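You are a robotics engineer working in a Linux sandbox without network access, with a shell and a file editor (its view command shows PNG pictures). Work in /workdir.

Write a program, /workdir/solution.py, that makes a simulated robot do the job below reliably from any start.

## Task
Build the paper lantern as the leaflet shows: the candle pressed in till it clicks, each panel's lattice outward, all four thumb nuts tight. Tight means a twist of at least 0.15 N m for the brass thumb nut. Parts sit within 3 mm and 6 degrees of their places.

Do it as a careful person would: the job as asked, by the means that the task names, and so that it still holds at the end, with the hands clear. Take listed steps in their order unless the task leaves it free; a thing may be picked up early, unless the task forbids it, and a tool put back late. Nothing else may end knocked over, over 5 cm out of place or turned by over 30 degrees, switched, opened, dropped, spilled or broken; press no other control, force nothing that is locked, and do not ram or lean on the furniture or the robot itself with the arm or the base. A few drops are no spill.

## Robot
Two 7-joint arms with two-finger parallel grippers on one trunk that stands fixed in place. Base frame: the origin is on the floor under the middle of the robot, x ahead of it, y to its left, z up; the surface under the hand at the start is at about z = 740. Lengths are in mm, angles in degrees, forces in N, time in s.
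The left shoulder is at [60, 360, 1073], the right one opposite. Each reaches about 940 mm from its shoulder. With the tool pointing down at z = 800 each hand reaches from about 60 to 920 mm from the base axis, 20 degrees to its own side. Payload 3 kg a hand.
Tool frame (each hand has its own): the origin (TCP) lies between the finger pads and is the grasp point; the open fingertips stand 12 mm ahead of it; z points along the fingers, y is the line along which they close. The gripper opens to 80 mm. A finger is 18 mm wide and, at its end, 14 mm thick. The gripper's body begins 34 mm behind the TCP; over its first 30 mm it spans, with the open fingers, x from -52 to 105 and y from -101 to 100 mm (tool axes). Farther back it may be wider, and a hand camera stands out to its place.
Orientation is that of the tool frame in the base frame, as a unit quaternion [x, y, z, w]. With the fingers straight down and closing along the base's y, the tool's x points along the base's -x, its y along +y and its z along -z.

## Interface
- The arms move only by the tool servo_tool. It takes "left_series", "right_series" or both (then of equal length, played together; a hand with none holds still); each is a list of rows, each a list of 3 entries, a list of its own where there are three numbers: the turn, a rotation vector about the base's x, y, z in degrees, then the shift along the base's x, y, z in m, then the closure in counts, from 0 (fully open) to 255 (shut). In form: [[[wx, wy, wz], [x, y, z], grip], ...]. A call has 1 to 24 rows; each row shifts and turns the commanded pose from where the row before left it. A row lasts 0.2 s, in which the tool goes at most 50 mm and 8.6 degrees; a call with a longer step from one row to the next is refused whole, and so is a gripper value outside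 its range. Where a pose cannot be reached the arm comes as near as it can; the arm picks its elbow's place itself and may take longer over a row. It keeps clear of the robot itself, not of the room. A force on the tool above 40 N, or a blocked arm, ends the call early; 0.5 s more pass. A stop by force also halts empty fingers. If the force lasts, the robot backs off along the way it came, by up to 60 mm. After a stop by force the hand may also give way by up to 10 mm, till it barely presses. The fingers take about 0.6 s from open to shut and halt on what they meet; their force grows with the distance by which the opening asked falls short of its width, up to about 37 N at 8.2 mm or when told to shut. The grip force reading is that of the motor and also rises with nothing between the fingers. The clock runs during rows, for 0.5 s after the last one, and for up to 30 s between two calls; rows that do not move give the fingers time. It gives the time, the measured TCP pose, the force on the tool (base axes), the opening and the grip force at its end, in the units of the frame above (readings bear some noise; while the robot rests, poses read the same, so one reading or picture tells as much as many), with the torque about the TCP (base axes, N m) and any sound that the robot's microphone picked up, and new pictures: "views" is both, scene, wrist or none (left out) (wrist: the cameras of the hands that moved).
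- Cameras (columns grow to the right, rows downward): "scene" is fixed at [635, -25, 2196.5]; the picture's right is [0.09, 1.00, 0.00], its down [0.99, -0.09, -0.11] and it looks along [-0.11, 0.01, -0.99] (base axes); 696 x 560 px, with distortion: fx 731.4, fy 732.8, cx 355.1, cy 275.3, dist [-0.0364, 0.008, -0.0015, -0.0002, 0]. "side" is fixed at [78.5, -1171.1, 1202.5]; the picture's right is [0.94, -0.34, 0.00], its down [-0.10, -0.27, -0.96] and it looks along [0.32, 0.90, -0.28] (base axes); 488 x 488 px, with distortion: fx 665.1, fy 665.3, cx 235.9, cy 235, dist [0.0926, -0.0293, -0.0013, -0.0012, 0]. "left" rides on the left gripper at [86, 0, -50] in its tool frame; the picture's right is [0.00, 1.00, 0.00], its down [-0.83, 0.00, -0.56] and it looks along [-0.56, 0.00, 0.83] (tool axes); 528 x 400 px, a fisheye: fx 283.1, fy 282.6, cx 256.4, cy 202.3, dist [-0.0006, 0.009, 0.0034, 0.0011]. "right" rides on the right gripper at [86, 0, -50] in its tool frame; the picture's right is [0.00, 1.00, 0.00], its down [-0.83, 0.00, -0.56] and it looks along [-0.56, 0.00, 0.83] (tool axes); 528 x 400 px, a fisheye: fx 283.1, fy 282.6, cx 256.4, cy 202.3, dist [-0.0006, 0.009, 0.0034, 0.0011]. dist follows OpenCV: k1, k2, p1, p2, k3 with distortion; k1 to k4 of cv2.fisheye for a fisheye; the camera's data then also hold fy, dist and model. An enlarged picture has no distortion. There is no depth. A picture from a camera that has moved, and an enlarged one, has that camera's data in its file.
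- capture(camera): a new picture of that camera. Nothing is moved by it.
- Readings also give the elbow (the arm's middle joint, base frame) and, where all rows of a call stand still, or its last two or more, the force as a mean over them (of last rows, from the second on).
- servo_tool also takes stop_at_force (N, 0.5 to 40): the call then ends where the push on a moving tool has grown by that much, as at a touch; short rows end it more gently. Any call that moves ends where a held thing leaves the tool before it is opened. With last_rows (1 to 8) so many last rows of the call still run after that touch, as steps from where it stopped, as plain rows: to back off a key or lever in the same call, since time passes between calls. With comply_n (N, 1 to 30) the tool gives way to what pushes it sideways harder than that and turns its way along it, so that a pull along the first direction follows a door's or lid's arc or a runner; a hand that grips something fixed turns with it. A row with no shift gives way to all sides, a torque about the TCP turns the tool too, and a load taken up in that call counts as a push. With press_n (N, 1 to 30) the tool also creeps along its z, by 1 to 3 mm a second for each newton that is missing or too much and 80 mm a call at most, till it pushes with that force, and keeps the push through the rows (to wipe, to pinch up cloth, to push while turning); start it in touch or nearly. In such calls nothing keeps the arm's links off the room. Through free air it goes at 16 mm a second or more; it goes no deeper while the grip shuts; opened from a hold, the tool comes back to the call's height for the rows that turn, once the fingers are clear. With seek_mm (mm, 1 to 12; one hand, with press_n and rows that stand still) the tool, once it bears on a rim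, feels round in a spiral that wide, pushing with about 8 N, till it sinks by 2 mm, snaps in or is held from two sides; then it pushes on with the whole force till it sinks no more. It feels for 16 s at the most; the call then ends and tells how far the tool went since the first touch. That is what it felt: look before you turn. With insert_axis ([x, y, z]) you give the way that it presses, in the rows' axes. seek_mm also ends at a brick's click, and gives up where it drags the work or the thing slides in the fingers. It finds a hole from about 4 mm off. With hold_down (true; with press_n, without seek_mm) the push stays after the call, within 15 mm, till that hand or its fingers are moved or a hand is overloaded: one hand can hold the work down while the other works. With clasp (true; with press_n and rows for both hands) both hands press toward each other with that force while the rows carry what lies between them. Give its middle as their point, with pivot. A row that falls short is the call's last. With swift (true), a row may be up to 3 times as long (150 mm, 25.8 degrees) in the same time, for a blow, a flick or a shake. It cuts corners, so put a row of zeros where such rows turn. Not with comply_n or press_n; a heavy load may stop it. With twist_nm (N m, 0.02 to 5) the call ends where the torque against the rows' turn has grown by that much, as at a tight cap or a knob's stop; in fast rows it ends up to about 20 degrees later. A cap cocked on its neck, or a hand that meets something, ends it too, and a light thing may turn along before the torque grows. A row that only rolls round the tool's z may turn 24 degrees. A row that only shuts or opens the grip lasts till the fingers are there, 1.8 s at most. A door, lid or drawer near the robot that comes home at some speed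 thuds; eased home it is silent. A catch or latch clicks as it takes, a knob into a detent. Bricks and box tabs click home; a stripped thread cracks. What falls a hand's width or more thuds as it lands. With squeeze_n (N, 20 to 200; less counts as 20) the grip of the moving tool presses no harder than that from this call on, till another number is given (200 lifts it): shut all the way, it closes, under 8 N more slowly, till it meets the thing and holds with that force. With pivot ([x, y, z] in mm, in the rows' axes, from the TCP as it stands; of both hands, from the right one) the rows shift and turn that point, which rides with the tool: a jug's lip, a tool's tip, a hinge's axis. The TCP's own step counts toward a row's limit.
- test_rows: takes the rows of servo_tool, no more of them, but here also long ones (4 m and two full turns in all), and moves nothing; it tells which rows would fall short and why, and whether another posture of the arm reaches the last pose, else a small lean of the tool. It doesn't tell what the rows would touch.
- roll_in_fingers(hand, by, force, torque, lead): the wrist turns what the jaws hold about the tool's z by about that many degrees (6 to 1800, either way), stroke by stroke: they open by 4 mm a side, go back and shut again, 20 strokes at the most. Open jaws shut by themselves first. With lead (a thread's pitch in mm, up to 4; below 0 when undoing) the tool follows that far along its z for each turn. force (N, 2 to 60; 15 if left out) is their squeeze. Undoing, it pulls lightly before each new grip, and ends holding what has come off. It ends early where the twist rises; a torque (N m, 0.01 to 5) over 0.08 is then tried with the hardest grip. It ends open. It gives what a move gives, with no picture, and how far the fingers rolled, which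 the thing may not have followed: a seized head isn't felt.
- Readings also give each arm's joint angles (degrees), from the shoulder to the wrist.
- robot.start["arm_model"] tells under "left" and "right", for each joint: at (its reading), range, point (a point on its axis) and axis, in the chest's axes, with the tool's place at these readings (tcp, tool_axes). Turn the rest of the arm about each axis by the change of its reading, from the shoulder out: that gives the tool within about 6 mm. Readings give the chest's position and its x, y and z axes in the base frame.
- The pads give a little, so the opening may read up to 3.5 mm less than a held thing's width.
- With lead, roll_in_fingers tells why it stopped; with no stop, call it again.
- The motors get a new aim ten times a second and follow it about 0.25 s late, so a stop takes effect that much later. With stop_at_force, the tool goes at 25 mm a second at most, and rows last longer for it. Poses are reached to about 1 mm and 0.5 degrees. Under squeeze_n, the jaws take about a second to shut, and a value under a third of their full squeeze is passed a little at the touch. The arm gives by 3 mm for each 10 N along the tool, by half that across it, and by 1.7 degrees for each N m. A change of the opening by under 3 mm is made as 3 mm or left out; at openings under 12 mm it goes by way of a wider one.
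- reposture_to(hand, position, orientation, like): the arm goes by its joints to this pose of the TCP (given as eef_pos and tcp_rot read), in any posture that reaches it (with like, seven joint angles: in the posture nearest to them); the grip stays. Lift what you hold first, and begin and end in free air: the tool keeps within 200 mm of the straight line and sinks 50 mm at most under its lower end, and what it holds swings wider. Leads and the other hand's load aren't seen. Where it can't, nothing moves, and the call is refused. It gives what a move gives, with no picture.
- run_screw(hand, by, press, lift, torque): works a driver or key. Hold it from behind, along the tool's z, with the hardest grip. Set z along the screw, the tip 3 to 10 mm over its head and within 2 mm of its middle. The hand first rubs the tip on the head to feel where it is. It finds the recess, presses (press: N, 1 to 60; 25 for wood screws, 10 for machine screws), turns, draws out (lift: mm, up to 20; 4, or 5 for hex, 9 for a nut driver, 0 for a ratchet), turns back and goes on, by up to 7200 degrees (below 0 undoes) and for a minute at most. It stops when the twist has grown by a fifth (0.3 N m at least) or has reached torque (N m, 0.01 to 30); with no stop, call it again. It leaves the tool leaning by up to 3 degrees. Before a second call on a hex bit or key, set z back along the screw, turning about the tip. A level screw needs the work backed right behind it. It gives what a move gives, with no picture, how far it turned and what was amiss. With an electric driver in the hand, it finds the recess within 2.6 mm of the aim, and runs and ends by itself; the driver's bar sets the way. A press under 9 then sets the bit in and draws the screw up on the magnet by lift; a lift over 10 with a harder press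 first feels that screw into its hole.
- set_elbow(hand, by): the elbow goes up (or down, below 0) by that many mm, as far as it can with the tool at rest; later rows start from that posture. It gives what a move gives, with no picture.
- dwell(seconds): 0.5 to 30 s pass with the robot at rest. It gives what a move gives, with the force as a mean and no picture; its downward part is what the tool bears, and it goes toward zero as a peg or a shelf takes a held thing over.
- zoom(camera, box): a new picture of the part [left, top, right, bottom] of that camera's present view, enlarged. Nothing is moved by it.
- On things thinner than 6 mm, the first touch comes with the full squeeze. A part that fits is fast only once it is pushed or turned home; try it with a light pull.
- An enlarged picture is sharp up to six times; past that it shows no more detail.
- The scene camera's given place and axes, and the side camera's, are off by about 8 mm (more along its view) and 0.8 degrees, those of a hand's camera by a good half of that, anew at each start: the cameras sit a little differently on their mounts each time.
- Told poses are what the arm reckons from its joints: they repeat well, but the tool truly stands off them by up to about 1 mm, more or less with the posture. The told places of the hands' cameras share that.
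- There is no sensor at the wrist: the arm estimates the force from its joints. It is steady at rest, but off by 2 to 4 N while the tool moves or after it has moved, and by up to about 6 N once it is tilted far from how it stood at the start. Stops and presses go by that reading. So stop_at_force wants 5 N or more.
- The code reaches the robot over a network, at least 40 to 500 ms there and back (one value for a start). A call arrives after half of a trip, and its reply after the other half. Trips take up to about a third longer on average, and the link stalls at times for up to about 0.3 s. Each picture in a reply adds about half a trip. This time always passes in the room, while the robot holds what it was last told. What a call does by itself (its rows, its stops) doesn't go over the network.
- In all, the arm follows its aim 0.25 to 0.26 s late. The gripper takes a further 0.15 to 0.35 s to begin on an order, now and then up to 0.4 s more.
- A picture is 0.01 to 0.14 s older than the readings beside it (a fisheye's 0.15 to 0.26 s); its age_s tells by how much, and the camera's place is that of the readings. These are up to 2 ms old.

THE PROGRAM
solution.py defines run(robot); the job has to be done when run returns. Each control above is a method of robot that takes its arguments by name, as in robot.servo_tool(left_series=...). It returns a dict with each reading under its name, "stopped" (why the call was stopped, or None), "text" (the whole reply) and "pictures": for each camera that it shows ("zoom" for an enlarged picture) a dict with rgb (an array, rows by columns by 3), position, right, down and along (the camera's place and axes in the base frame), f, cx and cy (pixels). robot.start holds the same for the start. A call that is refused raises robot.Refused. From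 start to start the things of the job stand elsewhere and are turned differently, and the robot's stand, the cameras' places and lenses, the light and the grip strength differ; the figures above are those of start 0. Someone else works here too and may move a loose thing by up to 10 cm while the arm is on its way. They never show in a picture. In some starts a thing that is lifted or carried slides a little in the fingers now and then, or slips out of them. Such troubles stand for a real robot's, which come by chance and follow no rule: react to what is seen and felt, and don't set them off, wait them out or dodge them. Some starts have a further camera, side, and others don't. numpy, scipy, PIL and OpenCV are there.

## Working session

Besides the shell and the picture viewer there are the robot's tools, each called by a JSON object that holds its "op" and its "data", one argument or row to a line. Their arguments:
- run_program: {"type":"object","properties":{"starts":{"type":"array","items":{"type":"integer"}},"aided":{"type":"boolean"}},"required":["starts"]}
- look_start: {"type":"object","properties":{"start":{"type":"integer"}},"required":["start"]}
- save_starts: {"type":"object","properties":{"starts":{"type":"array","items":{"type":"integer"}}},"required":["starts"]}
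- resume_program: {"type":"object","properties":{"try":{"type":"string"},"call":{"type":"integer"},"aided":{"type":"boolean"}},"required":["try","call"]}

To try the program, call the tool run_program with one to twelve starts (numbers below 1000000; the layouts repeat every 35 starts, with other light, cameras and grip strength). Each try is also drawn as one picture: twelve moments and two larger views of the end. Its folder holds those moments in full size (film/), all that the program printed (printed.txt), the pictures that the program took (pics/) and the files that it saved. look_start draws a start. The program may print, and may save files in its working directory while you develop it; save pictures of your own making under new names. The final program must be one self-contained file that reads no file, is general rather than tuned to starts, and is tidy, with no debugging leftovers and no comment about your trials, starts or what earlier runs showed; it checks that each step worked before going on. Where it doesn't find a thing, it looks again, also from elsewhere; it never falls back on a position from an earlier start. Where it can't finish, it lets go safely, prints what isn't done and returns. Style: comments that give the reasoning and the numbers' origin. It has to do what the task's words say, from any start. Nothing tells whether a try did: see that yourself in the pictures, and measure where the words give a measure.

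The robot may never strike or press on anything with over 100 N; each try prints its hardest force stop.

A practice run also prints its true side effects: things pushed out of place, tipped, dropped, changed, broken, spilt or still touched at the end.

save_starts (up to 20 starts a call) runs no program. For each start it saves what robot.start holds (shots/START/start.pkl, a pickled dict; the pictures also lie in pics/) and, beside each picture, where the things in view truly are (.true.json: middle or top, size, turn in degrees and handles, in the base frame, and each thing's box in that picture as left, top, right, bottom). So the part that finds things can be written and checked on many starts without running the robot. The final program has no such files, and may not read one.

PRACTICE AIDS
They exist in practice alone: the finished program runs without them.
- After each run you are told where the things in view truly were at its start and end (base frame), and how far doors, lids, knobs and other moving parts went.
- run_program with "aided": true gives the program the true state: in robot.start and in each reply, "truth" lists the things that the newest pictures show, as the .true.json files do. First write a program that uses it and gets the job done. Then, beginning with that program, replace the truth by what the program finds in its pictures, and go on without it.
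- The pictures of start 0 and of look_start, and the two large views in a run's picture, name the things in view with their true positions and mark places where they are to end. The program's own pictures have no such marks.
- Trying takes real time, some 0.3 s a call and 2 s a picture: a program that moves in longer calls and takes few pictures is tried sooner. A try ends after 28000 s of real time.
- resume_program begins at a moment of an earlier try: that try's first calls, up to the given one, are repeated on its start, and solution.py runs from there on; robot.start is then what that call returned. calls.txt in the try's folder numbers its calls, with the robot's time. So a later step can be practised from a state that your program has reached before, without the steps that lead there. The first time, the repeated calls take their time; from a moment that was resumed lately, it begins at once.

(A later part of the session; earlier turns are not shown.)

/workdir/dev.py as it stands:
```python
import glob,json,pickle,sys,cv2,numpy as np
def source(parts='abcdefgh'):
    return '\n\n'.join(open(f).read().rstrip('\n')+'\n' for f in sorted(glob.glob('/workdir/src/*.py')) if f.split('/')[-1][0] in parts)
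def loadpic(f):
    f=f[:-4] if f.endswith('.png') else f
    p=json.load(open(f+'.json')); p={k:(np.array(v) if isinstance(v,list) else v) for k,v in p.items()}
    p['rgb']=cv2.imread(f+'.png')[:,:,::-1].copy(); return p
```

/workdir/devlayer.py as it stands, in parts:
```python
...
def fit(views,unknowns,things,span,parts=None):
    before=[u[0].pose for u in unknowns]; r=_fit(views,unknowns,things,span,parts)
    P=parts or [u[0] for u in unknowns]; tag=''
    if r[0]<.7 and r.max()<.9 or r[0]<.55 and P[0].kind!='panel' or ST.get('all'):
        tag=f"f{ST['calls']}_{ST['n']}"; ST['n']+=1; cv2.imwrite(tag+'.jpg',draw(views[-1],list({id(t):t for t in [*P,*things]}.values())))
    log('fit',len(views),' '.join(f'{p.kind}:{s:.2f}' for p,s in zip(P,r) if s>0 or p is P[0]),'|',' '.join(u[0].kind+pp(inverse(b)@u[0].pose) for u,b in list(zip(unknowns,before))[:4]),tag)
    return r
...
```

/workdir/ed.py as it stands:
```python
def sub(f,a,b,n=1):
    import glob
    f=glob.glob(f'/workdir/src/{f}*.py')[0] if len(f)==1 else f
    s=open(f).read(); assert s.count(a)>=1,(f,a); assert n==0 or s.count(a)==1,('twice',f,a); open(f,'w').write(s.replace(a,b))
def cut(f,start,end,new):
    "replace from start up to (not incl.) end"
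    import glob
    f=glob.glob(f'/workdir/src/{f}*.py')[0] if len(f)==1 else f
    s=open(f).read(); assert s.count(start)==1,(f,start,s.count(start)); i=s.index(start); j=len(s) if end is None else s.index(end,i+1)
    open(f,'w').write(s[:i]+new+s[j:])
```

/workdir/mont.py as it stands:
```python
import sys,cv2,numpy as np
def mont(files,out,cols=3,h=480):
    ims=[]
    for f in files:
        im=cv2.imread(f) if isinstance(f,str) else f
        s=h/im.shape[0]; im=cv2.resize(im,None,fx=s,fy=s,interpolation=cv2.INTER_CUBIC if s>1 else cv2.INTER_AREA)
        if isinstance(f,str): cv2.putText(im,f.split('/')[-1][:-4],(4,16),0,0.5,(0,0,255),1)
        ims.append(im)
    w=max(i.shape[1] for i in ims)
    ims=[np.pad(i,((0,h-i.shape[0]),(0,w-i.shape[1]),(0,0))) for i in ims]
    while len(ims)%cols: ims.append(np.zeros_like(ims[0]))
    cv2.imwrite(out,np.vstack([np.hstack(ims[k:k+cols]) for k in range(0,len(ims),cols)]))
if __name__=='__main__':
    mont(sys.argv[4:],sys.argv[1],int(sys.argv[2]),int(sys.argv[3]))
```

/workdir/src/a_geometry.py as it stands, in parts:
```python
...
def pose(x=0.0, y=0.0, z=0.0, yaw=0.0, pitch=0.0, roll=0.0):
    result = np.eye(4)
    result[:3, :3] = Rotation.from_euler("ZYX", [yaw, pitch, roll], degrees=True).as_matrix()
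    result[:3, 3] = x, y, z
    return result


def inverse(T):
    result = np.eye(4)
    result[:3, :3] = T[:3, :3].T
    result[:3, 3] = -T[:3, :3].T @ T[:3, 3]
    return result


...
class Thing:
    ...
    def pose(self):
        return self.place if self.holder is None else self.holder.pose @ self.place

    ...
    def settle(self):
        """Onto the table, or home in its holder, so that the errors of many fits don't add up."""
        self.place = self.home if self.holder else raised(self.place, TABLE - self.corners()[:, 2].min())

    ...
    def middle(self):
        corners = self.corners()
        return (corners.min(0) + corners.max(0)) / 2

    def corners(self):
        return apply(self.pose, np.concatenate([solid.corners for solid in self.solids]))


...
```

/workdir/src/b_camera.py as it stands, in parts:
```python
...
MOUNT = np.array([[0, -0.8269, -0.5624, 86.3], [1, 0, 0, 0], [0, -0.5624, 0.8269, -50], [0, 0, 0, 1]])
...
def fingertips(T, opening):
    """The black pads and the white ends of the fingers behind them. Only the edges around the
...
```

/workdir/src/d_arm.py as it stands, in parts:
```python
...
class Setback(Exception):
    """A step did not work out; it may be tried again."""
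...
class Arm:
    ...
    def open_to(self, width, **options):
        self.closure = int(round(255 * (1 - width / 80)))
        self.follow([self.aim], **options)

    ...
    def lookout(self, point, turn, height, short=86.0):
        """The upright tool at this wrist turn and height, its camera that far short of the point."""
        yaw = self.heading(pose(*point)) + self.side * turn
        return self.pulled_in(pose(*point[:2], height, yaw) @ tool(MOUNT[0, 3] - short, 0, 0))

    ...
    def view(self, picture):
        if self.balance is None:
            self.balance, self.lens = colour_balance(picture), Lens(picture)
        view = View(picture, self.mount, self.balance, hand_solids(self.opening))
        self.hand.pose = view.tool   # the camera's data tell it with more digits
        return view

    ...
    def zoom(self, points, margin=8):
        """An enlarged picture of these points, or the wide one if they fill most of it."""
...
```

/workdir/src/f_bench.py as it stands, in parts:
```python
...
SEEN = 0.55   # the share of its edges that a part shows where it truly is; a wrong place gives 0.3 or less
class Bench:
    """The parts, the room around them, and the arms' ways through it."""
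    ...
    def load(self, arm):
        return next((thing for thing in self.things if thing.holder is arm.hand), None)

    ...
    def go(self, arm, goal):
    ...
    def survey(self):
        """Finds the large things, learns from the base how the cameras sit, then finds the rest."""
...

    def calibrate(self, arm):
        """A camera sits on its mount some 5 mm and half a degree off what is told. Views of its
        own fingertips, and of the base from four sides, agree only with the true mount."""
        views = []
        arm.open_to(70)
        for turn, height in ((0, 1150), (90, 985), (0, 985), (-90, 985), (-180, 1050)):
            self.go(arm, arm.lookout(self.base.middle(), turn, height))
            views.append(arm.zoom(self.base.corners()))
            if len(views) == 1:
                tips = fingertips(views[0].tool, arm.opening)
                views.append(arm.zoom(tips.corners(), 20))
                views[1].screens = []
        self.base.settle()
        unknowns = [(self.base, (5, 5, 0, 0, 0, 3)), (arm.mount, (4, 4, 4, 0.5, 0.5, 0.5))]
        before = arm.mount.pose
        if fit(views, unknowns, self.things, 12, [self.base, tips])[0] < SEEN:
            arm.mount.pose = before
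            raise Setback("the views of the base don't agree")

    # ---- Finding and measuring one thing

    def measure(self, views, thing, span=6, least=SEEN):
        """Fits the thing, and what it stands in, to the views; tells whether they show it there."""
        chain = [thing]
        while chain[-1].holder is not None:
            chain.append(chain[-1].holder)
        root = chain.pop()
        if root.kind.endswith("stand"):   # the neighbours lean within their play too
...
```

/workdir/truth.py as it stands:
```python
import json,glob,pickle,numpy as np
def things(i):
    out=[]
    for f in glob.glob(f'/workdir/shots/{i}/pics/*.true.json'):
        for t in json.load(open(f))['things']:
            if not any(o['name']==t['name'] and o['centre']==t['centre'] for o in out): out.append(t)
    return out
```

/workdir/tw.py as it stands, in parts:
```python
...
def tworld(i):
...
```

```bash
cd /workdir; for s in 3 4 5 7; do grep -m6 "frame" runs/027_start$s/log.txt | cut -c1-120; done;  grep -A12 -m1 "!! " runs/027_start5/log.txt | cut -c1-200; for s in 1 2; do grep "roll\|twist\|!!" runs/027_start$s/log.txt | cut -c1-150; done
```

```text
  36     87   search frame(565.0 323.5 740.0|-6.7 0.0 0.0) 0.73
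  36     87   fit 4 frame:0.54 | frame(2.0 -2.9 -0.0|-0.8 0.0 0.0) f36_1
  36     87   search frame(564.8 323.0 740.0|-6.7 0.0 0.0) 0.73
  36     87   fit 4 frame:0.54 | frame(2.2 -2.4 -0.0|-0.8 0.0 0.0) f36_2
  36     87   search frame(564.8 323.0 740.0|-6.7 0.0 0.0) 0.73
  36     87   fit 4 frame:0.54 | frame(2.2 -2.4 -0.0|-0.8 0.0 0.0) f36_3
  36     86   search frame(661.0 408.7 740.0|-21.7 0.0 0.0) 0.68
  36     86   fit 4 frame:0.50 | frame(-0.0 -2.6 0.2|-2.1 0.0 0.0) f36_2
  36     86   search frame(660.0 409.5 740.0|-23.3 0.0 0.0) 0.68
  36     86   fit 4 frame:0.50 | frame(1.2 -2.9 0.2|-0.4 0.0 0.0) f36_3
  36     86   search frame(660.0 409.5 740.0|-23.3 0.0 0.0) 0.68
  36     86   fit 4 frame:0.50 | frame(1.2 -2.9 0.2|-0.4 0.0 0.0) f36_4
  39     98   search frame(830.0 365.2 740.0|-6.7 0.0 0.0) 0.65
  39     98   fit 4 frame:0.51 | frame(2.0 0.6 -0.1|1.7 0.0 0.0) f39_2
  39     98   search frame(828.8 366.0 740.0|-5.0 0.0 0.0) 0.65
  39     98   fit 4 frame:0.44 | frame(-1.1 -0.0 -0.2|0.4 0.0 0.0) f39_3
  39     98   search frame(828.8 366.1 740.0|-5.0 0.0 0.0) 0.65
  39     98   fit 4 frame:0.44 | frame(-1.1 -0.2 -0.2|0.4 0.0 0.0) f39_4
  40     96   search frame(610.0 484.8 740.0|-5.0 0.0 0.0) 0.68
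  40     96   fit 4 frame:0.62 | frame(-0.7 -1.5 -0.2|-1.1 0.0 0.0) f40_2
  40     96   search frame(610.0 485.6 740.0|-5.0 0.0 0.0) 0.69
  40     96   fit 4 frame:0.62 | frame(-0.6 -2.3 -0.2|-1.1 0.0 0.0) f40_3
  40     96   search frame(610.0 485.4 740.0|-5.0 0.0 0.0) 0.69
  40     96   fit 4 frame:0.62 | frame(-0.6 -2.1 -0.2|-1.1 0.0 0.0) f40_4
  58    173     !! find_anywhere the frame is not to be seen
  58    173 > survey 
  68    210   search post stand(766.2 -198.5 740.0|11.7 0.0 0.0) 0.66
  68    210   fit 4 post stand:0.56 post:0.61 post:0.44 post:0.54 post:0.54 | post stand(1.6 -1.0 -0.4|-0.5 0.0 0.0) post(1.3 -0.8 -0.4|-0.4 -0.0 -0.3) post(1.6 -1.5 -0.4|-0.9 0.5 -0.2) post(2.6 -0.8 
  68    210   search post stand(766.5 -198.5 740.0|11.7 0.0 0.0) 0.66
  68    210   fit 4 post stand:0.55 post:0.61 post:0.44 post:0.55 post:0.54 | post stand(1.4 -0.9 -0.4|-0.5 0.0 0.0) post(1.1 -0.7 -0.4|-0.4 -0.0 -0.3) post(1.3 -1.4 -0.4|-0.9 0.5 -0.2) post(2.4 -0.8 
  68    210   search post stand(766.5 -198.5 740.0|11.7 0.0 0.0) 0.66
  68    210   fit 4 post stand:0.55 post:0.61 post:0.44 post:0.55 post:0.54 | post stand(1.4 -0.9 -0.4|-0.5 0.0 0.0) post(1.1 -0.7 -0.4|-0.4 -0.0 -0.3) post(1.3 -1.4 -0.4|-0.9 0.5 -0.2) post(2.4 -0.8 
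  68    210   > find_anywhere  post stand(0.0 0.0 740.0|0.0 0.0 0.0)
  78    246     search post stand(766.8 -196.0 740.0|11.7 0.0 0.0) 0.67
  78    246     fit 4 post stand:0.58 post:0.58 post:0.35 post:0.51 post:0.59 | post stand(3.4 -4.6 -1.1|-0.3 0.0 0.0) post(3.1 -3.9 -1.1|0.3 -0.6 -1.0) post(3.6 -4.5 -1.1|0.8 -0.1 -0.5) post(4.4 -4.8
  78    246     search post stand(765.5 -195.5 740.0|13.3 0.0 0.0) 0.67
  78    246     fit 4 post stand:0.59 post:0.57 post:0.35 post:0.51 post:0.58 | post stand(4.4 -5.4 -1.2|-2.0 0.0 0.0) post(3.2 -3.9 -1.2|-1.4 -0.6 -1.0) post(3.6 -6.2 -1.2|-0.8 -0.1 -0.5) post(6.1 -6
 392    744     roll None 720.0 6 [365.9, 39.2, 933.4] F [0.1, -0.6, -0.1] T [0.03, -0.05, -0.06] None
 394    796     roll None 720.0 6 [366.7, 39.5, 928.6] F [0.6, -1.3, 0.7] T [-0.02, 0.08, -0.08] None
 395    847     roll None 720.0 6 [366.7, 39.0, 927.2] F [0.4, 0.0, 1.2] T [-0.09, 0.03, -0.08] None
 396    906     roll None 720.0 6 [365.8, 40.4, 927.6] F [0.4, -0.6, 1.5] T [-0.05, 0.04, -0.14] None
 460    985     twist  right => 0.01
 461   1015     roll the twist at the wrist rose to the torque asked for 287.0 4 [365.5, 39.9, 927.7] F [0.9, 0.5, 0.9] T [-0.2, 0.01, -0.16] None
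 525   1094     twist  right => 0.05
 526   1130     roll the twist at the wrist rose to the torque asked for 184.0 4 [365.4, 39.5, 927.7] F [0.5, 0.6, 0.2] T [-0.18, -0.02, -0.21] None
 590   1209     twist  right => 0.14
 590   1209     !! tighten the nut doesn't get tight
 171    356   !! confirm the post is not in its place
 396    760     roll None 720.0 6 [354.7, -12.2, 933.1] F [0.3, -0.4, -0.5] T [0.06, 0.01, 0.01] None
 398    814     roll None 720.0 6 [354.7, -13.3, 927.0] F [2.4, -0.7, -0.6] T [0.36, 0.12, 0.01] None
 399    867     roll None 720.0 6 [356.8, -13.8, 927.8] F [0.1, -0.2, -1.1] T [0.18, 0.03, -0.07] None
 400    880     roll the twist at the wrist rose to the torque asked for 21.0 2 [355.5, -12.8, 928.0] F [1.6, -1.0, -0.5] T [0.22, 0.09, -0.16] None
 415    898     twist  right => 0.30
 438    980     roll None 720.0 6 [441.0, -95.8, 931.7] F [1.2, 0.7, -0.6] T [-0.05, 0.05, 0.02] None
 440   1033     roll None 720.0 6 [442.4, -96.2, 927.4] F [0.8, 0.6, 0.0] T [-0.09, 0.05, 0.13] None
 441   1094     roll None 720.0 6 [442.5, -95.5, 929.0] F [1.9, -0.5, -0.9] T [0.12, 0.1, 0.03] None
 442   1109     roll the twist at the wrist rose to the torque asked for 32.0 2 [442.2, -95.6, 928.8] F [0.7, -0.8, 0.2] T [0.16, 0.07, 0.1] None
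 506   1181     twist  right => 0.06
 507   1219     roll the twist at the wrist rose to the torque asked for 175.0 5 [441.8, -95.2, 928.7] F [1.4, -0.2, -0.8] T [0.1, 0.13, -0.05] None
 529   1244     twist  right => 0.21
 551   1325     roll None 720.0 6 [438.5, 75.0, 937.0] F [2.4, 0.2, -0.7] T [-0.07, 0.19, -0.08] None
 553   1379     roll None 720.0 6 [437.3, 73.6, 928.2] F [0.9, 0.5, -1.6] T [-0.03, 0.01, 0.04] None
 554   1448     roll the twist at the wrist rose to the torque asked for 681.0 8 [440.6, 72.4, 928.3] F [1.0, -0.1, 0.9] T [0.12, -0.02, -0.15] None
 576   1473     twist  right => 0.24
 601   1556     roll None 720.0 6 [527.5, -10.0, 932.1] F [1.2, 0.7, -0.1] T [-0.14, -0.06, -0.11] None
 603   1609     roll None 720.0 6 [525.9, -10.3, 928.0] F [2.4, 0.2, -1.3] T [0.09, 0.19, -0.01] None
 604   1679     roll the twist at the wrist rose to the torque asked for 683.0 8 [526.0, -9.9, 926.9] F [0.2, -0.5, -1.0] T [0.23, -0.26, 0.03] None
 668   1751     twist  right => 0.15
 669   1779     roll the twist at the wrist rose to the torque asked for 146.0 4 [525.8, -12.4, 926.5] F [1.2, -0.6, 0.2] T [0.3, 0.07, 0.12] None
 733   1851     twist  right => 0.06
 734   1881     roll the twist at the wrist rose to the torque asked for 231.0 4 [524.7, -11.6, 926.8] F [0.7, -0.6, -1.2] T [0.26, -0.04, 0.05] None
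 798   1954     twist  right => -0.05
 799   1975     roll the twist at the wrist rose to the torque asked for 1.0 2 [525.3, -11.5, 926.7] F [1.4, 1.1, -0.5] T [0.01, 0.06, 0.02] None
 863   2047     twist  right => 0.18
 863   2047     !! tighten the nut doesn't get tight
```

```bash
cd /workdir
for s in 1 2 3 4 5 7; do grep "camera(" runs/027_start$s/log.txt | head -4 | cut -c1-150; done; python3 mont.py view/m.png 3 400 runs/027_start3/f36_1.jpg runs/027_start4/f36_2.jpg runs/027_start5/f39_2.jpg
```

```text
  22     56     fit 6 base:0.98 fingertips:0.75 | base(2.0 5.3 0.0|1.5 0.0 0.0) camera(1.9 -0.1 6.6|-0.4 0.2 0.2) 
  36     85     fit 6 base:0.98 fingertips:0.69 | base(0.2 -0.3 0.0|-0.5 0.0 0.0) camera(1.2 3.0 4.3|0.1 0.2 -0.4) 
  65    164     fit 6 base:0.97 fingertips:0.83 | base(0.6 0.1 0.0|-1.6 0.0 0.0) camera(3.0 0.1 0.2|1.3 -1.0 0.0) 
  79    194     fit 6 base:0.98 fingertips:0.67 | base(0.0 -0.2 0.0|1.2 0.0 0.0) camera(-0.3 0.2 -0.2|-0.2 0.1 0.0) 
  22     53     fit 6 base:0.97 fingertips:0.89 | base(-0.0 3.7 0.0|-0.2 0.0 0.0) camera(0.2 -3.0 5.0|-0.6 -0.0 -0.1) 
  36     81     fit 6 base:0.97 fingertips:0.89 | base(-0.2 -0.3 0.0|0.7 0.0 0.0) camera(-3.7 0.6 -4.6|-0.7 0.8 -0.5) 
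  73    178     fit 6 base:0.97 fingertips:1.00 | base(0.5 -0.0 0.0|0.2 0.0 0.0) camera(-0.2 0.0 -0.0|-0.1 0.0 -0.0) 
  87    206     fit 6 base:0.97 fingertips:0.86 | base(0.2 -0.5 0.0|1.3 0.0 0.0) camera(-1.3 0.3 -0.2|-0.6 0.4 -0.0) 
  22     58     fit 6 base:0.98 fingertips:0.92 | base(-4.8 2.2 0.0|-0.8 0.0 0.0) camera(1.3 -5.9 -3.8|0.4 0.3 -0.2) 
  36     87     fit 6 base:0.98 fingertips:0.83 | base(-0.1 0.8 0.0|0.7 0.0 0.0) camera(-1.8 -2.2 -1.5|-0.9 0.7 -0.2) 
  88    280     fit 6 base:0.98 fingertips:0.92 | base(0.2 -3.5 0.0|-0.6 0.0 0.0) camera(0.3 0.1 0.1|0.2 -0.1 0.1) 
 102    309     fit 6 base:0.98 fingertips:0.83 | base(0.0 0.8 0.0|1.5 0.0 0.0) camera(-1.3 0.3 -0.0|-0.4 0.4 0.1) 
  22     57     fit 6 base:0.98 fingertips:0.92 | base(1.9 -3.0 0.0|0.8 0.0 0.0) camera(3.9 -3.4 -2.3|-0.2 0.4 -0.2) 
  36     86     fit 6 base:0.98 fingertips:0.89 | base(-0.2 1.2 0.0|0.9 0.0 0.0) camera(-6.7 -1.2 -6.9|-1.5 0.6 -0.8) 
  88    281     fit 6 base:0.89 fingertips:0.92 | base(0.2 0.4 0.0|-0.1 0.0 0.0) camera(0.2 0.0 -0.1|0.1 -0.0 0.0) 
 102    310     fit 6 base:0.98 fingertips:0.86 | base(-0.0 0.9 0.0|1.6 0.0 0.0) camera(-1.2 0.5 -0.1|-0.5 0.4 0.1) 
  22     58     fit 6 base:0.96 fingertips:0.75 | base(-3.3 10.5 0.0|1.2 0.0 0.0) camera(-2.1 -3.8 4.9|-0.7 0.7 0.5) 
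  36     88     fit 6 base:0.98 fingertips:0.69 | base(0.4 0.6 0.0|-1.3 0.0 0.0) camera(6.5 4.9 -5.2|0.8 0.1 0.5) 
  22     53     fit 6 base:0.98 fingertips:1.00 | base(1.9 -2.4 0.0|0.5 0.0 0.0) camera(-9.0 -1.4 3.6|0.6 -0.1 -0.1) 
  36     82     fit 6 base:0.99 fingertips:0.92 | base(0.4 0.5 0.0|1.4 0.0 0.0) camera(-2.2 5.4 -4.1|-0.6 0.5 0.1) 
```

View /workdir/view/m.png

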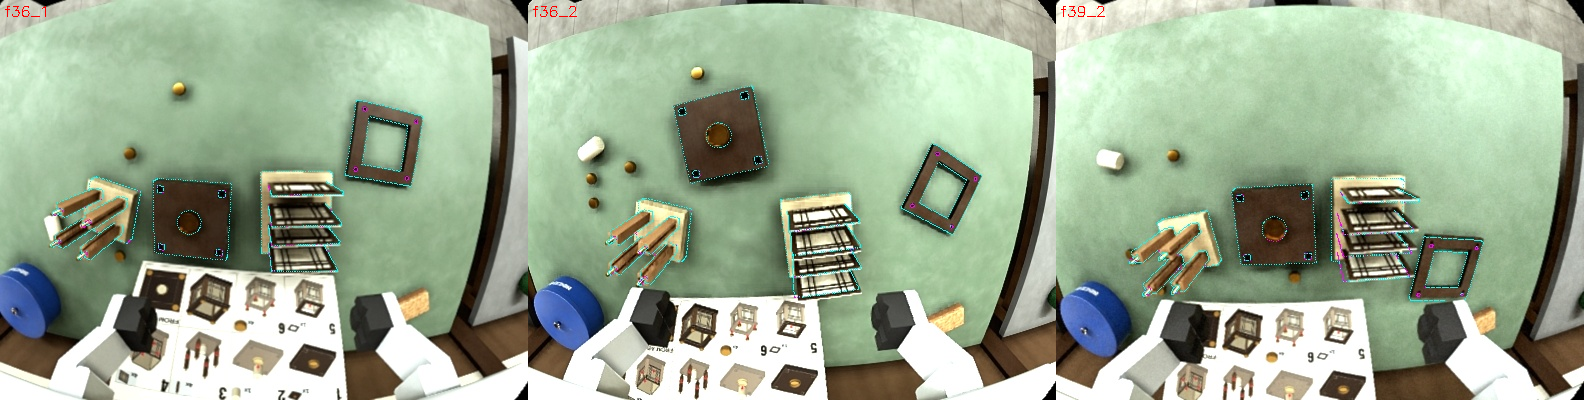

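```bash
cd /workdir; python3 - <<'E'
from ed import *
cut('f','    def calibrate(self, arm):','    # ---- Finding and measuring','''    def calibrate(self, arm):
        """A camera sits on its mount some 5 mm and half a degree off what is told. Its own
        fingertips show it where it is; views of the base from four sides show its tilt."""
        views = []
        arm.open_to(70)
        for turn, height in ((0, 1150), (90, 985), (0, 985), (-90, 985), (-180, 1050)):
            self.go(arm, arm.lookout(self.base.middle(), turn, height))
            if not views:   # high up, where the table lies behind the fingers
                own = arm.zoom(fingertips(arm.hand.pose, arm.opening).corners(), 20)
                tips, own.screens = fingertips(own.tool, arm.opening), []
            views.append(arm.zoom(self.base.corners()))
        self.base.settle()
        before = arm.mount.pose
        shift, tilt = (arm.mount, (4, 4, 4, 0, 0, 1), np.eye(4)), (arm.mount, (0, 0, 0, 0.6, 0.6, 0), np.eye(4))
        fit([own], [shift], [], 12, [tips])
        for span in (12, 2):
            agreement = [fit(views, [(self.base, (5, 5, 0, 0, 0, 3)), tilt], self.things, span, [self.base])[0],
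                         fit([own], [shift], [], 2, [tips])[0]]
        if min(agreement) < SEEN:
            arm.mount.pose = before
            raise Setback(f"the {arm.name} camera's views don't agree")

''')
E
cat > t_sv.py <<'E'
# replays the survey of stored runs:  t_sv.py RUN...   (SWAP=1 if the fingertips were the 2nd zoom)
from tw import *
import tw,sys,os,re,time
np.set_printoptions(precision=2,suppress=True,linewidth=220)
def pp(T): return '(%.1f %.1f %.1f|%.2f %.2f %.2f)'%(*T[:3,3],*Rotation.from_matrix(T[:3,:3]).as_euler('xyz',degrees=True))
_fit=tw.fit; OUT=[]
def fit2(views,unk,things,span,parts=None):
    r=_fit(views,unk,things,span,parts); OUT.append(f"{(parts or [unk[0][0]])[0].kind[:7]}:{r[0]:.2f}"); return r
tw.fit=fit2
for run in sys.argv[1:]:
    i=int(run.split('start')[1]); fs=[f for f in sorted(glob.glob(f'runs/{run}/pics/*.png'),key=lambda f:int(f.split('/')[-1].split('_')[0])) if '/000_' not in f][:16]
    if os.environ.get('SWAP'): fs[4],fs[5]=fs[5],fs[4]; fs[10],fs[11]=fs[11],fs[10]
    class R: start=pickle.load(open(f'shots/{i%35}/start.pkl','rb'))
    b=Bench(R); b.go=lambda *a:None; b.find_again=lambda a,t: OUT.append('AGAIN '+t.kind)
    def nowhere(t): raise Setback('no '+t.kind)
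    b.find_anywhere=nowhere
    for a in b.arms:
        a.look=lambda a=a: a.view(loadpic(fs.pop(0))); a.zoom=lambda *x,a=a: a.view(loadpic(fs.pop(0))); a.open_to=lambda w,a=a: setattr(a,'opening',w+.1)
    Y=[]; c=b.calibrate
    def cal(a): c(a); Y.append(pp(b.base.pose))
    b.calibrate=cal; OUT.clear(); t=time.time()
    try: b.survey()
    except Setback as e: OUT.append('FAIL '+str(e))
    W=tworld(i%35); err=[]
    for t_ in b.things:
        if t_.holder is None: err.append(f"{t_.kind[:6]} {min(np.linalg.norm((t_.middle()-w.middle())[:2]) for w in W if w.kind==t_.kind):.1f}")
    print(run,*[pp(a.mount.pose@inverse(MOUNT)) for a in b.arms],'base',*Y,f'{time.time()-t:.0f}s\n  ',*OUT[3:5],*OUT[8:],'\n  ',*err,flush=True)
E
(SWAP=1 python3 t_sv.py 027_start1 027_start2 027_start3 > /tmp/a.txt 2>&1 &); SWAP=1 python3 t_sv.py 027_start4 027_start5 027_start7; sleep 8; cat /tmp/a.txt
```

```text
027_start4 (3.3 -4.2 -4.7|0.38 -0.91 -0.50) (3.0 4.8 0.3|-0.16 -0.21 -0.41) base (556.5 -56.8 740.0|0.00 0.00 10.83) (556.1 -55.6 740.0|0.00 0.00 10.67) 47s
   base:0.98 fingert:0.92 base:0.97 fingert:0.94 post st:0.96 panel s:0.93 frame:0.79 candle:0.54 candle:0.52 candle:0.85 nut:1.00 nut:0.96 nut:0.93 nut:0.98 
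   post s 2.4 panel  1.4 base 1.1 frame 0.8 candle 2.4 nut 2.1 nut 2.2 nut 2.3 nut 1.4
027_start5 (-0.0 0.0 0.0|0.00 0.00 0.00) (-0.0 0.0 0.0|0.00 0.00 0.00) base 16s
   base:0.30 fingert:0.22 
   post s 9.7 panel  9.1 base 5.1
027_start7 (-3.0 -1.1 -5.6|-0.04 0.09 -0.68) (-2.3 -9.8 4.6|-0.20 -0.15 0.01) base (556.1 24.0 740.0|0.00 0.00 -2.79) (556.5 24.5 740.0|0.00 0.00 -1.50) 31s
   base:0.98 fingert:1.00 base:0.99 fingert:0.92 post st:0.60 panel s:0.63 frame:0.62 frame:0.62 frame:0.62 FAIL no frame 
   post s 5.1 panel  2.5 base 0.7
027_start1 (-6.3 1.5 3.0|-0.27 -0.47 -0.05) (-4.7 3.1 6.2|0.17 0.16 1.98) base (646.0 27.8 740.0|0.00 0.00 -20.89) (646.0 27.5 740.0|0.00 0.00 -19.02) 35s
   base:0.98 fingert:0.86 base:0.98 fingert:0.92 post st:0.43 AGAIN post stand panel s:0.68 frame:0.61 frame:0.61 frame:0.61 FAIL no frame 
   post s 7.8 panel  2.0 base 0.5
027_start2 (0.7 -1.8 -3.5|-0.26 -0.56 -0.22) (-1.6 0.6 6.4|0.34 -0.13 -0.53) base (574.9 37.0 740.0|0.00 0.00 -23.37) (574.7 36.7 740.0|0.00 0.00 -23.65) 33s
   base:0.98 fingert:0.89 base:0.97 fingert:0.92 post st:0.92 panel s:0.89 frame:0.80 candle:0.87 nut:0.89 nut:0.98 nut:0.97 nut:0.89 
   post s 1.9 panel  0.3 base 0.4 frame 0.5 candle 1.6 nut 2.3 nut 2.1 nut 0.8 nut 2.3
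027_start3 (1.3 0.2 1.2|-0.05 -0.23 -0.11) (5.8 1.3 0.4|-0.44 -0.21 0.23) base (717.1 -70.9 740.0|0.00 0.00 -5.90) (717.1 -70.1 740.0|0.00 0.00 -6.13) 31s
   base:0.98 fingert:0.92 base:0.98 fingert:0.92 post st:0.84 panel s:0.86 frame:0.81 candle:0.91 nut:0.95 nut:0.95 nut:0.98 
   post s 2.0 panel  2.0 base 0.1 frame 1.0 candle 3.0 nut 1.5 nut 3.1 nut 3.0
```

```bash
cd /workdir && wc -l src/* && cat src/a_geometry.py src/b_camera.py
```

```text
  215 src/a_geometry.py
  145 src/b_camera.py
  271 src/c_vision.py
  190 src/d_arm.py
  165 src/e_plan.py
  224 src/f_bench.py
  370 src/g_job.py
  231 src/h_lantern.py
 1811 total
"""Builds the paper lantern: candle, four posts, four panels, top frame, four thumb nuts.

The program keeps a model of every part (a few convex solids each). The hand cameras find the
parts by matching that model to their pictures, first coarsely by colour, then by edges. The same
model serves to choose grips that the arm can reach and that keep the hand off everything else.
Lengths are in mm, angles in degrees, forces in N; a pose is a 4 x 4 matrix.
"""
import cv2
import numpy as np
from scipy import ndimage
from scipy.spatial.transform import Rotation

# ---------------------------------------------------------------------------------------------
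# Poses
# ---------------------------------------------------------------------------------------------


def pose(x=0.0, y=0.0, z=0.0, yaw=0.0, pitch=0.0, roll=0.0):
    result = np.eye(4)
    result[:3, :3] = Rotation.from_euler("ZYX", [yaw, pitch, roll], degrees=True).as_matrix()
    result[:3, 3] = x, y, z
    return result


def inverse(T):
    result = np.eye(4)
    result[:3, :3] = T[:3, :3].T
    result[:3, 3] = -T[:3, :3].T @ T[:3, 3]
    return result


def apply(T, points):
    return np.asarray(points, float) @ T[:3, :3].T + T[:3, 3]


def raised(T, height):
    return pose(z=height) @ T


def turned(T, yaw):
    """About the vertical through its own origin."""
    return pose(*T[:3, 3], yaw) @ pose(*-T[:3, 3]) @ T


def yaw_of(T):
    return np.degrees(np.arctan2(T[1, 0], T[0, 0]))


def tilt_of(T):
    return np.degrees(np.arccos(np.clip(T[2, 2], -1, 1)))


def turn_between(start, end):
    """The rotation vector (degrees, base axes) that turns one pose into the other."""
    return Rotation.from_matrix(end[:3, :3] @ start[:3, :3].T).as_rotvec(degrees=True)


def distance(a, b):
    """Between two poses, as seen from above."""
    return np.linalg.norm(a[:2, 3] - b[:2, 3])


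def unit(vectors):
    return vectors / np.maximum(np.linalg.norm(vectors, axis=-1, keepdims=True), 1e-9)


def tool(x, y, z, yaw=0.0, lean=0.0):
    """The tool pointing down. At yaw 0 its camera is on the robot's side; a positive lean points
    the fingers away from the camera's side, which lowers the camera."""
    return pose(x, y, z, yaw) @ pose(pitch=180 - lean)


def tool_yaw(T):
    return np.degrees(np.arctan2(-T[0, 1], T[1, 1]))


# ---------------------------------------------------------------------------------------------
# The parts, as measured in enlarged pictures
# ---------------------------------------------------------------------------------------------

TABLE = 740.0
GREEN, DARK, WOOD, PALE, BRASS, WHITE, BLACK, HAND = range(8)


class Solid:
    """An upright convex prism of one material."""

    def __init__(self, material, outline, bottom, top):
        self.material = material
        outline = np.asarray(outline, float)
        count = len(outline)
        low = np.c_[outline, np.full(count, bottom)]
        high = np.c_[outline, np.full(count, top)]
        sides = np.roll(low, -1, axis=0) - low
        self.corners = np.r_[low, high]
        self.normals = np.r_[unit(np.cross(sides, [0, 0, 1])), [[0, 0, -1], [0, 0, 1]]]
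        self.offsets = np.r_[(self.normals[:count] * low).sum(1), -bottom, top]
        edges = zip(np.r_[low, high, low], np.r_[low + sides, high + sides, high])
        points, tangents = [], []
        for a, b in edges:
            length = np.linalg.norm(b - a)
            samples = int(np.clip(length / 2.5, 4 if count == 4 else 1, 30))
            if length > 0.9:
                points.append(a + np.outer((np.arange(samples) + 0.5) / samples, b - a))
                tangents.append(np.tile((b - a) / length, (samples, 1)))
        self.edge_points = np.concatenate(points) if points else np.empty((0, 3))
        self.edge_tangents = np.concatenate(tangents) if points else np.empty((0, 3))
        # What the hand has to keep off: the edges, and rings across the top.
        rim = self.edge_points[self.edge_points[:, 2] == top][::4]
        self.surface = np.concatenate([self.edge_points[::2], self.corners]
                                      + [rim + share * (high.mean(0) - rim) for share in (0.25, 0.5, 0.75)])


def box(material, x, y, z):
    """Each of x, y, z is a range, or a width around zero."""
    (x0, x1), (y0, y1), (z0, z1) = [(-r / 2, r / 2) if np.isscalar(r) else sorted(r) for r in (x, y, z)]
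    return Solid(material, [(x0, y0), (x1, y0), (x1, y1), (x0, y1)], z0, z1)


def drum(material, diameter, z, x=0.0, y=0.0):
    count = int(np.clip(diameter * 1.5, 10, 32))
    angles = np.arange(count) * 2 * np.pi / count
    radius = diameter / (1 + np.cos(np.pi / count))
    return Solid(material, np.c_[x + radius * np.cos(angles), y + radius * np.sin(angles)], *z)


PITCH = 60.0          # the posts stand this far from the lantern's middle, both ways
BASE_TOP = 30.0
CUP_RIM = 41.0
CANDLE_LENGTH = 55.0
POST_LENGTH = 130.0   # from the shoulder to the top of the wood
TENON = 18.0
STUD_TOP = 152.0      # over the post's shoulder
PANEL_HEIGHT = 129.0
FRAME_THICKNESS = 14.0
NUT_HEIGHT = 17.0
CORNERS = [(-1, -1), (1, -1), (1, 1), (-1, 1)]

# A part's origin is the middle of the face that it stands on; a post's is at its shoulder.
# A post's grooves face its +x and +y, a panel's lattice its -y, a candle's wick its +z.
SHAPES = {
    "base": [box(DARK, 150, 150, (0, BASE_TOP)), drum(BRASS, 44.5, (BASE_TOP, CUP_RIM))]
    + [box(BLACK, (53.5 * i, 66.5 * i), (53.5 * j, 66.5 * j), (29.9, 30.01)) for i, j in CORNERS],
    "candle": [drum(WHITE, 36, (2, CANDLE_LENGTH - 2)), drum(WHITE, 33, (0, CANDLE_LENGTH))],
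    "post": [box(WOOD, 20, 20, (0, POST_LENGTH)), box(WOOD, 12, 12, (3 - TENON, 0)),
             drum(BRASS, 6, (POST_LENGTH, STUD_TOP - 1.5)), drum(BRASS, 3.6, (POST_LENGTH, STUD_TOP))],
    "panel": [box(DARK, 109, (-2.25, 1.25), (0, PANEL_HEIGHT)), box(WHITE, 109, (1.25, 2.25), (0, PANEL_HEIGHT))],
    "frame": [box(DARK, 150, (49 * i, 75 * i), (0, FRAME_THICKNESS)) for i in (-1, 1)]
    + [box(DARK, (49 * i, 75 * i), 98, (0, FRAME_THICKNESS)) for i in (-1, 1)]
    + [drum(BLACK, 8, (13.9, 14.01), PITCH * i, PITCH * j) for i, j in CORNERS],
    "nut": [drum(BRASS, 24.2, (5, NUT_HEIGHT - 1.5)), drum(BRASS, 22, (4, NUT_HEIGHT)), drum(BRASS, 16, (0, 4))],
    "post stand": [box(PALE, 110, 110, (0, 28))],
    "panel stand": [box(PALE, 135, 160, (0, 26))],
}


class Thing:
    """A part at a pose. One that sits in another (its holder) moves with that one; its home is
    the middle of its play there."""

    def __init__(self, kind, place, holder=None, solids=None):
        self.kind, self.place, self.home, self.holder = kind, place, place, holder
        self.solids = SHAPES[kind] if solids is None else solids
        self.edge_points = np.concatenate([np.empty((0, 3))] + [solid.edge_points for solid in self.solids])
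        self.edge_tangents = np.concatenate([np.empty((0, 3))] + [solid.edge_tangents for solid in self.solids])

    @property
    def pose(self):
        return self.place if self.holder is None else self.holder.pose @ self.place

    @pose.setter
    def pose(self, T):
        self.place = T if self.holder is None else inverse(self.holder.pose) @ T

    def hand_to(self, holder):
        T = self.pose
        self.holder = holder
        self.pose = T

    def settle(self):
        """Onto the table, or home in its holder, so that the errors of many fits don't add up."""
        self.place = self.home if self.holder else raised(self.place, TABLE - self.corners()[:, 2].min())

    def turn_round(self, yaw):
        self.place, self.home = self.place @ pose(yaw=yaw), self.home @ pose(yaw=yaw)

    def sits_in(self, other):
        return self.holder is not None and (self.holder is other or self.holder.sits_in(other))

    def middle(self):
        corners = self.corners()
        return (corners.min(0) + corners.max(0)) / 2

    def corners(self):
        return apply(self.pose, np.concatenate([solid.corners for solid in self.solids]))


def cast(origin, directions, things):
    """The material that each ray meets first (the table if nothing else), and how far off."""
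    reach = np.full(len(directions), np.inf)
    material = np.full(len(directions), GREEN)
    for thing in things:
        back = inverse(thing.pose)
        start, rays = apply(back, origin), directions @ back[:3, :3].T
        for solid in thing.solids:
            middle = solid.corners.mean(0) - start
            radius = np.linalg.norm(solid.corners - start - middle, axis=1).max()
            near = np.flatnonzero(middle @ middle - (rays @ middle) ** 2 < radius ** 2)
            slope = rays[near] @ solid.normals.T
            steps = (solid.offsets - solid.normals @ start) / np.where(np.abs(slope) < 1e-9, 1e-9, slope)
            enter = np.where(slope < 0, steps, -np.inf).max(1)
            leave = np.where(slope >= 0, steps, np.inf).min(1)
            hit = (enter < leave) & (enter > 0) & (enter < reach[near])
            reach[near[hit]], material[near[hit]] = enter[hit], solid.material
    return material, reach
# ---------------------------------------------------------------------------------------------
# Pictures
# ---------------------------------------------------------------------------------------------

# The hand camera on its mount as it is told (columns: right, down, along, place in the tool frame).
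MOUNT = np.array([[0, -0.8269, -0.5624, 86.3], [1, 0, 0, 0], [0, -0.5624, 0.8269, -50], [0, 0, 0, 1]])

# Pictures are scaled so that the table has this colour. Each material then has a typical
# log(R/G), log(G/B) and log(G/table's G); the first two rise in shade. Per material: the three
# means, the slopes of the first two against the third, and the three spreads.
TABLE_COLOUR = np.array([120.0, 145.0, 115.0])
COLOURS = np.array([
    [-0.18, 0.22, -0.10, 0.00, -0.03, 0.030, 0.06, 0.45],   # GREEN
    [0.26, 0.30, -1.10, -0.12, -0.13, 0.085, 0.09, 0.60],   # DARK
    [0.29, 0.48, -0.50, -0.17, -0.25, 0.055, 0.08, 0.45],   # WOOD
    [0.07, 0.32, 0.10, -0.09, -0.17, 0.040, 0.06, 0.40],    # PALE
    [0.42, 1.30, -1.00, -0.10, 0.00, 0.200, 0.42, 0.65],    # BRASS
    [-0.03, 0.10, 0.45, -0.03, -0.20, 0.040, 0.07, 0.30],   # WHITE
    [0.00, 0.10, -2.30, 0.00, 0.00, 0.150, 0.18, 0.65],     # BLACK
], np.float32)


def likelihoods(rgb):
    """How well each colour suits each material; the last entry stands for anything else."""
    red, green, blue = np.moveaxis(np.log(rgb + 4), -1, 0)[..., None]
    shade = green - np.log(np.float32(TABLE_COLOUR[1])) - COLOURS[:, 2]
    misfit = (((red - green - COLOURS[:, 0] - COLOURS[:, 3] * shade) / COLOURS[:, 5]) ** 2
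              + ((green - blue - COLOURS[:, 1] - COLOURS[:, 4] * shade) / COLOURS[:, 6]) ** 2
              + (shade / COLOURS[:, 7]) ** 2)
    density = (1 + misfit / 8) ** -5.5 / COLOURS[:, 5:].prod(1)
    return np.concatenate([density, np.full_like(red, 0.3)], -1)


def told_pose(picture):
    T = np.eye(4)
    T[:3, :3] = Rotation.from_matrix(np.c_[picture["right"], picture["down"], picture["along"]]).as_matrix()
    T[:3, 3] = picture["position"]
    return T


def colour_balance(picture):
    """The gains that give the table its colour, from a wide picture that it fills for the most part."""
    rgb = picture["rgb"][40:280, 100:-100].reshape(-1, 3).astype(float) + 1
    greenish = (rgb[:, 1] > 1.01 * rgb[:, 0]) & (rgb[:, 1] > 1.12 * rgb[:, 2])
    return TABLE_COLOUR / np.median(rgb[greenish] if greenish.mean() > 0.1 else rgb, axis=0)


class Lens:
    """Maps points in the camera's axes to pixels (of the fisheye, or of an enlargement)."""

    def __init__(self, picture):
        self.focal = np.array([picture["f"], picture.get("fy", picture["f"])])
        self.middle = np.array([picture["cx"], picture["cy"]])
        self.size = np.array(picture["rgb"].shape[1::-1])
        self.fisheye = picture["dist"] if picture.get("model") == "fisheye" else None

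    def project(self, points):
        radius = np.maximum(np.hypot(points[..., 0], points[..., 1]), 1e-9)
        angle = np.arctan2(radius, points[..., 2])
        if self.fisheye is None:
            spread = np.tan(np.minimum(angle, 1.5))
        else:
            spread = angle * np.polyval([*self.fisheye[::-1], 1], angle ** 2)
        return self.middle + self.focal * points[..., :2] * (spread / radius)[..., None]


class View:
    """A hand camera's picture with its colour cast taken out, and where the camera was."""

    def __init__(self, picture, mount, balance, screens):
        self.lens = Lens(picture)
        self.tool = told_pose(picture) @ inverse(MOUNT)
        self.mount = mount
        self.rgb = (picture["rgb"] * balance).astype(np.float32)
        self.screens = [Thing("hand", self.tool, solids=screens)]   # the hand hides things too
        self._materials = None

    @property
    def camera(self):
        return self.tool @ self.mount.pose

    @property
    def materials(self):
        """For each pixel, the chance that it shows each material."""
        if self._materials is None:
            odds = likelihoods(cv2.GaussianBlur(self.rgb, (0, 0), 0.7))
            self._materials = odds / odds.sum(-1, keepdims=True)
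        return self._materials

    def project(self, points):
        return self.lens.project(apply(inverse(self.camera), points))

    def shows(self, pixels):
        inside = ((pixels >= 1) & (pixels <= self.lens.size - 2)).all(-1)
        if self.lens.fisheye is not None:   # the fisheye's corners are black
            inside &= np.linalg.norm((pixels - self.lens.middle) / self.lens.focal, axis=-1) < 1.05
        return inside

    def colours(self, pixels):
        """Pixels come as rows by columns by 2."""
        grid = pixels.astype(np.float32)
        return cv2.remap(self.rgb, grid[..., 0], grid[..., 1], cv2.INTER_LINEAR, borderMode=cv2.BORDER_REPLICATE)

    def cast(self, points, things):
        origin = self.camera[:3, 3]
        return cast(origin, unit(points - origin), [*things, *self.screens])

    def uncovered(self, things):
        """The pixels that neither the hand nor one of these things takes up."""
        free = np.ones(self.rgb.shape[:2], np.uint8)
        for thing in [*things, *self.screens]:
            for solid in thing.solids:
                points = apply(inverse(self.camera) @ thing.pose, np.r_[solid.corners, solid.edge_points])
                points = points[points[:, 2] > 0.2 * np.linalg.norm(points, axis=1)]
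                if len(points) > 2:
                    cv2.fillConvexPoly(free, cv2.convexHull(np.round(self.lens.project(points)).astype(np.int32)), 0)
        return free > 0

    def look_up(self, points, uncovered):
        """The pixel (row, column) of each point, and whether the picture tells anything there."""
        pixels = self.project(points)
        columns, rows = np.moveaxis(np.clip(np.round(pixels), 0, self.lens.size - 1).astype(int), -1, 0)
        return rows, columns, self.shows(pixels) & uncovered[rows, columns]


def hand_solids(opening):
    """A cover for what the camera sees of its own hand."""
    solids = [box(HAND, 60, 210, (-100, -29))]
    for side in (-1, 1):
        inner = side * opening / 2
        solids += [box(HAND, 18.4, (inner, inner + side * 14.5), (-7, 11)),
                   box(HAND, 23, (inner + side * 7, inner + side * 28), (-34, -5))]
    return solids


def fingertips(T, opening):
    """The black pads and the white ends of the fingers behind them. Only the edges around the
    faces toward the camera are plain enough to measure."""
    tips = Thing("fingertips", T, solids=[
        box(material, 18, side * (opening / 2 + np.array(depths)), (-5, 10.35))
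        for side in (-1, 1) for material, depths in ((BLACK, (0.3, 9.6)), (WHITE, (9.6, 13.9)))])
    x, y, z = tips.edge_points.T
    plain = (x > 8.9) & (np.abs(y) > opening / 2 + 2) & (np.abs(y) < opening / 2 + 13) & (z > -4)
    tips.edge_points, tips.edge_tangents = tips.edge_points[plain], tips.edge_tangents[plain]
    return tips
```

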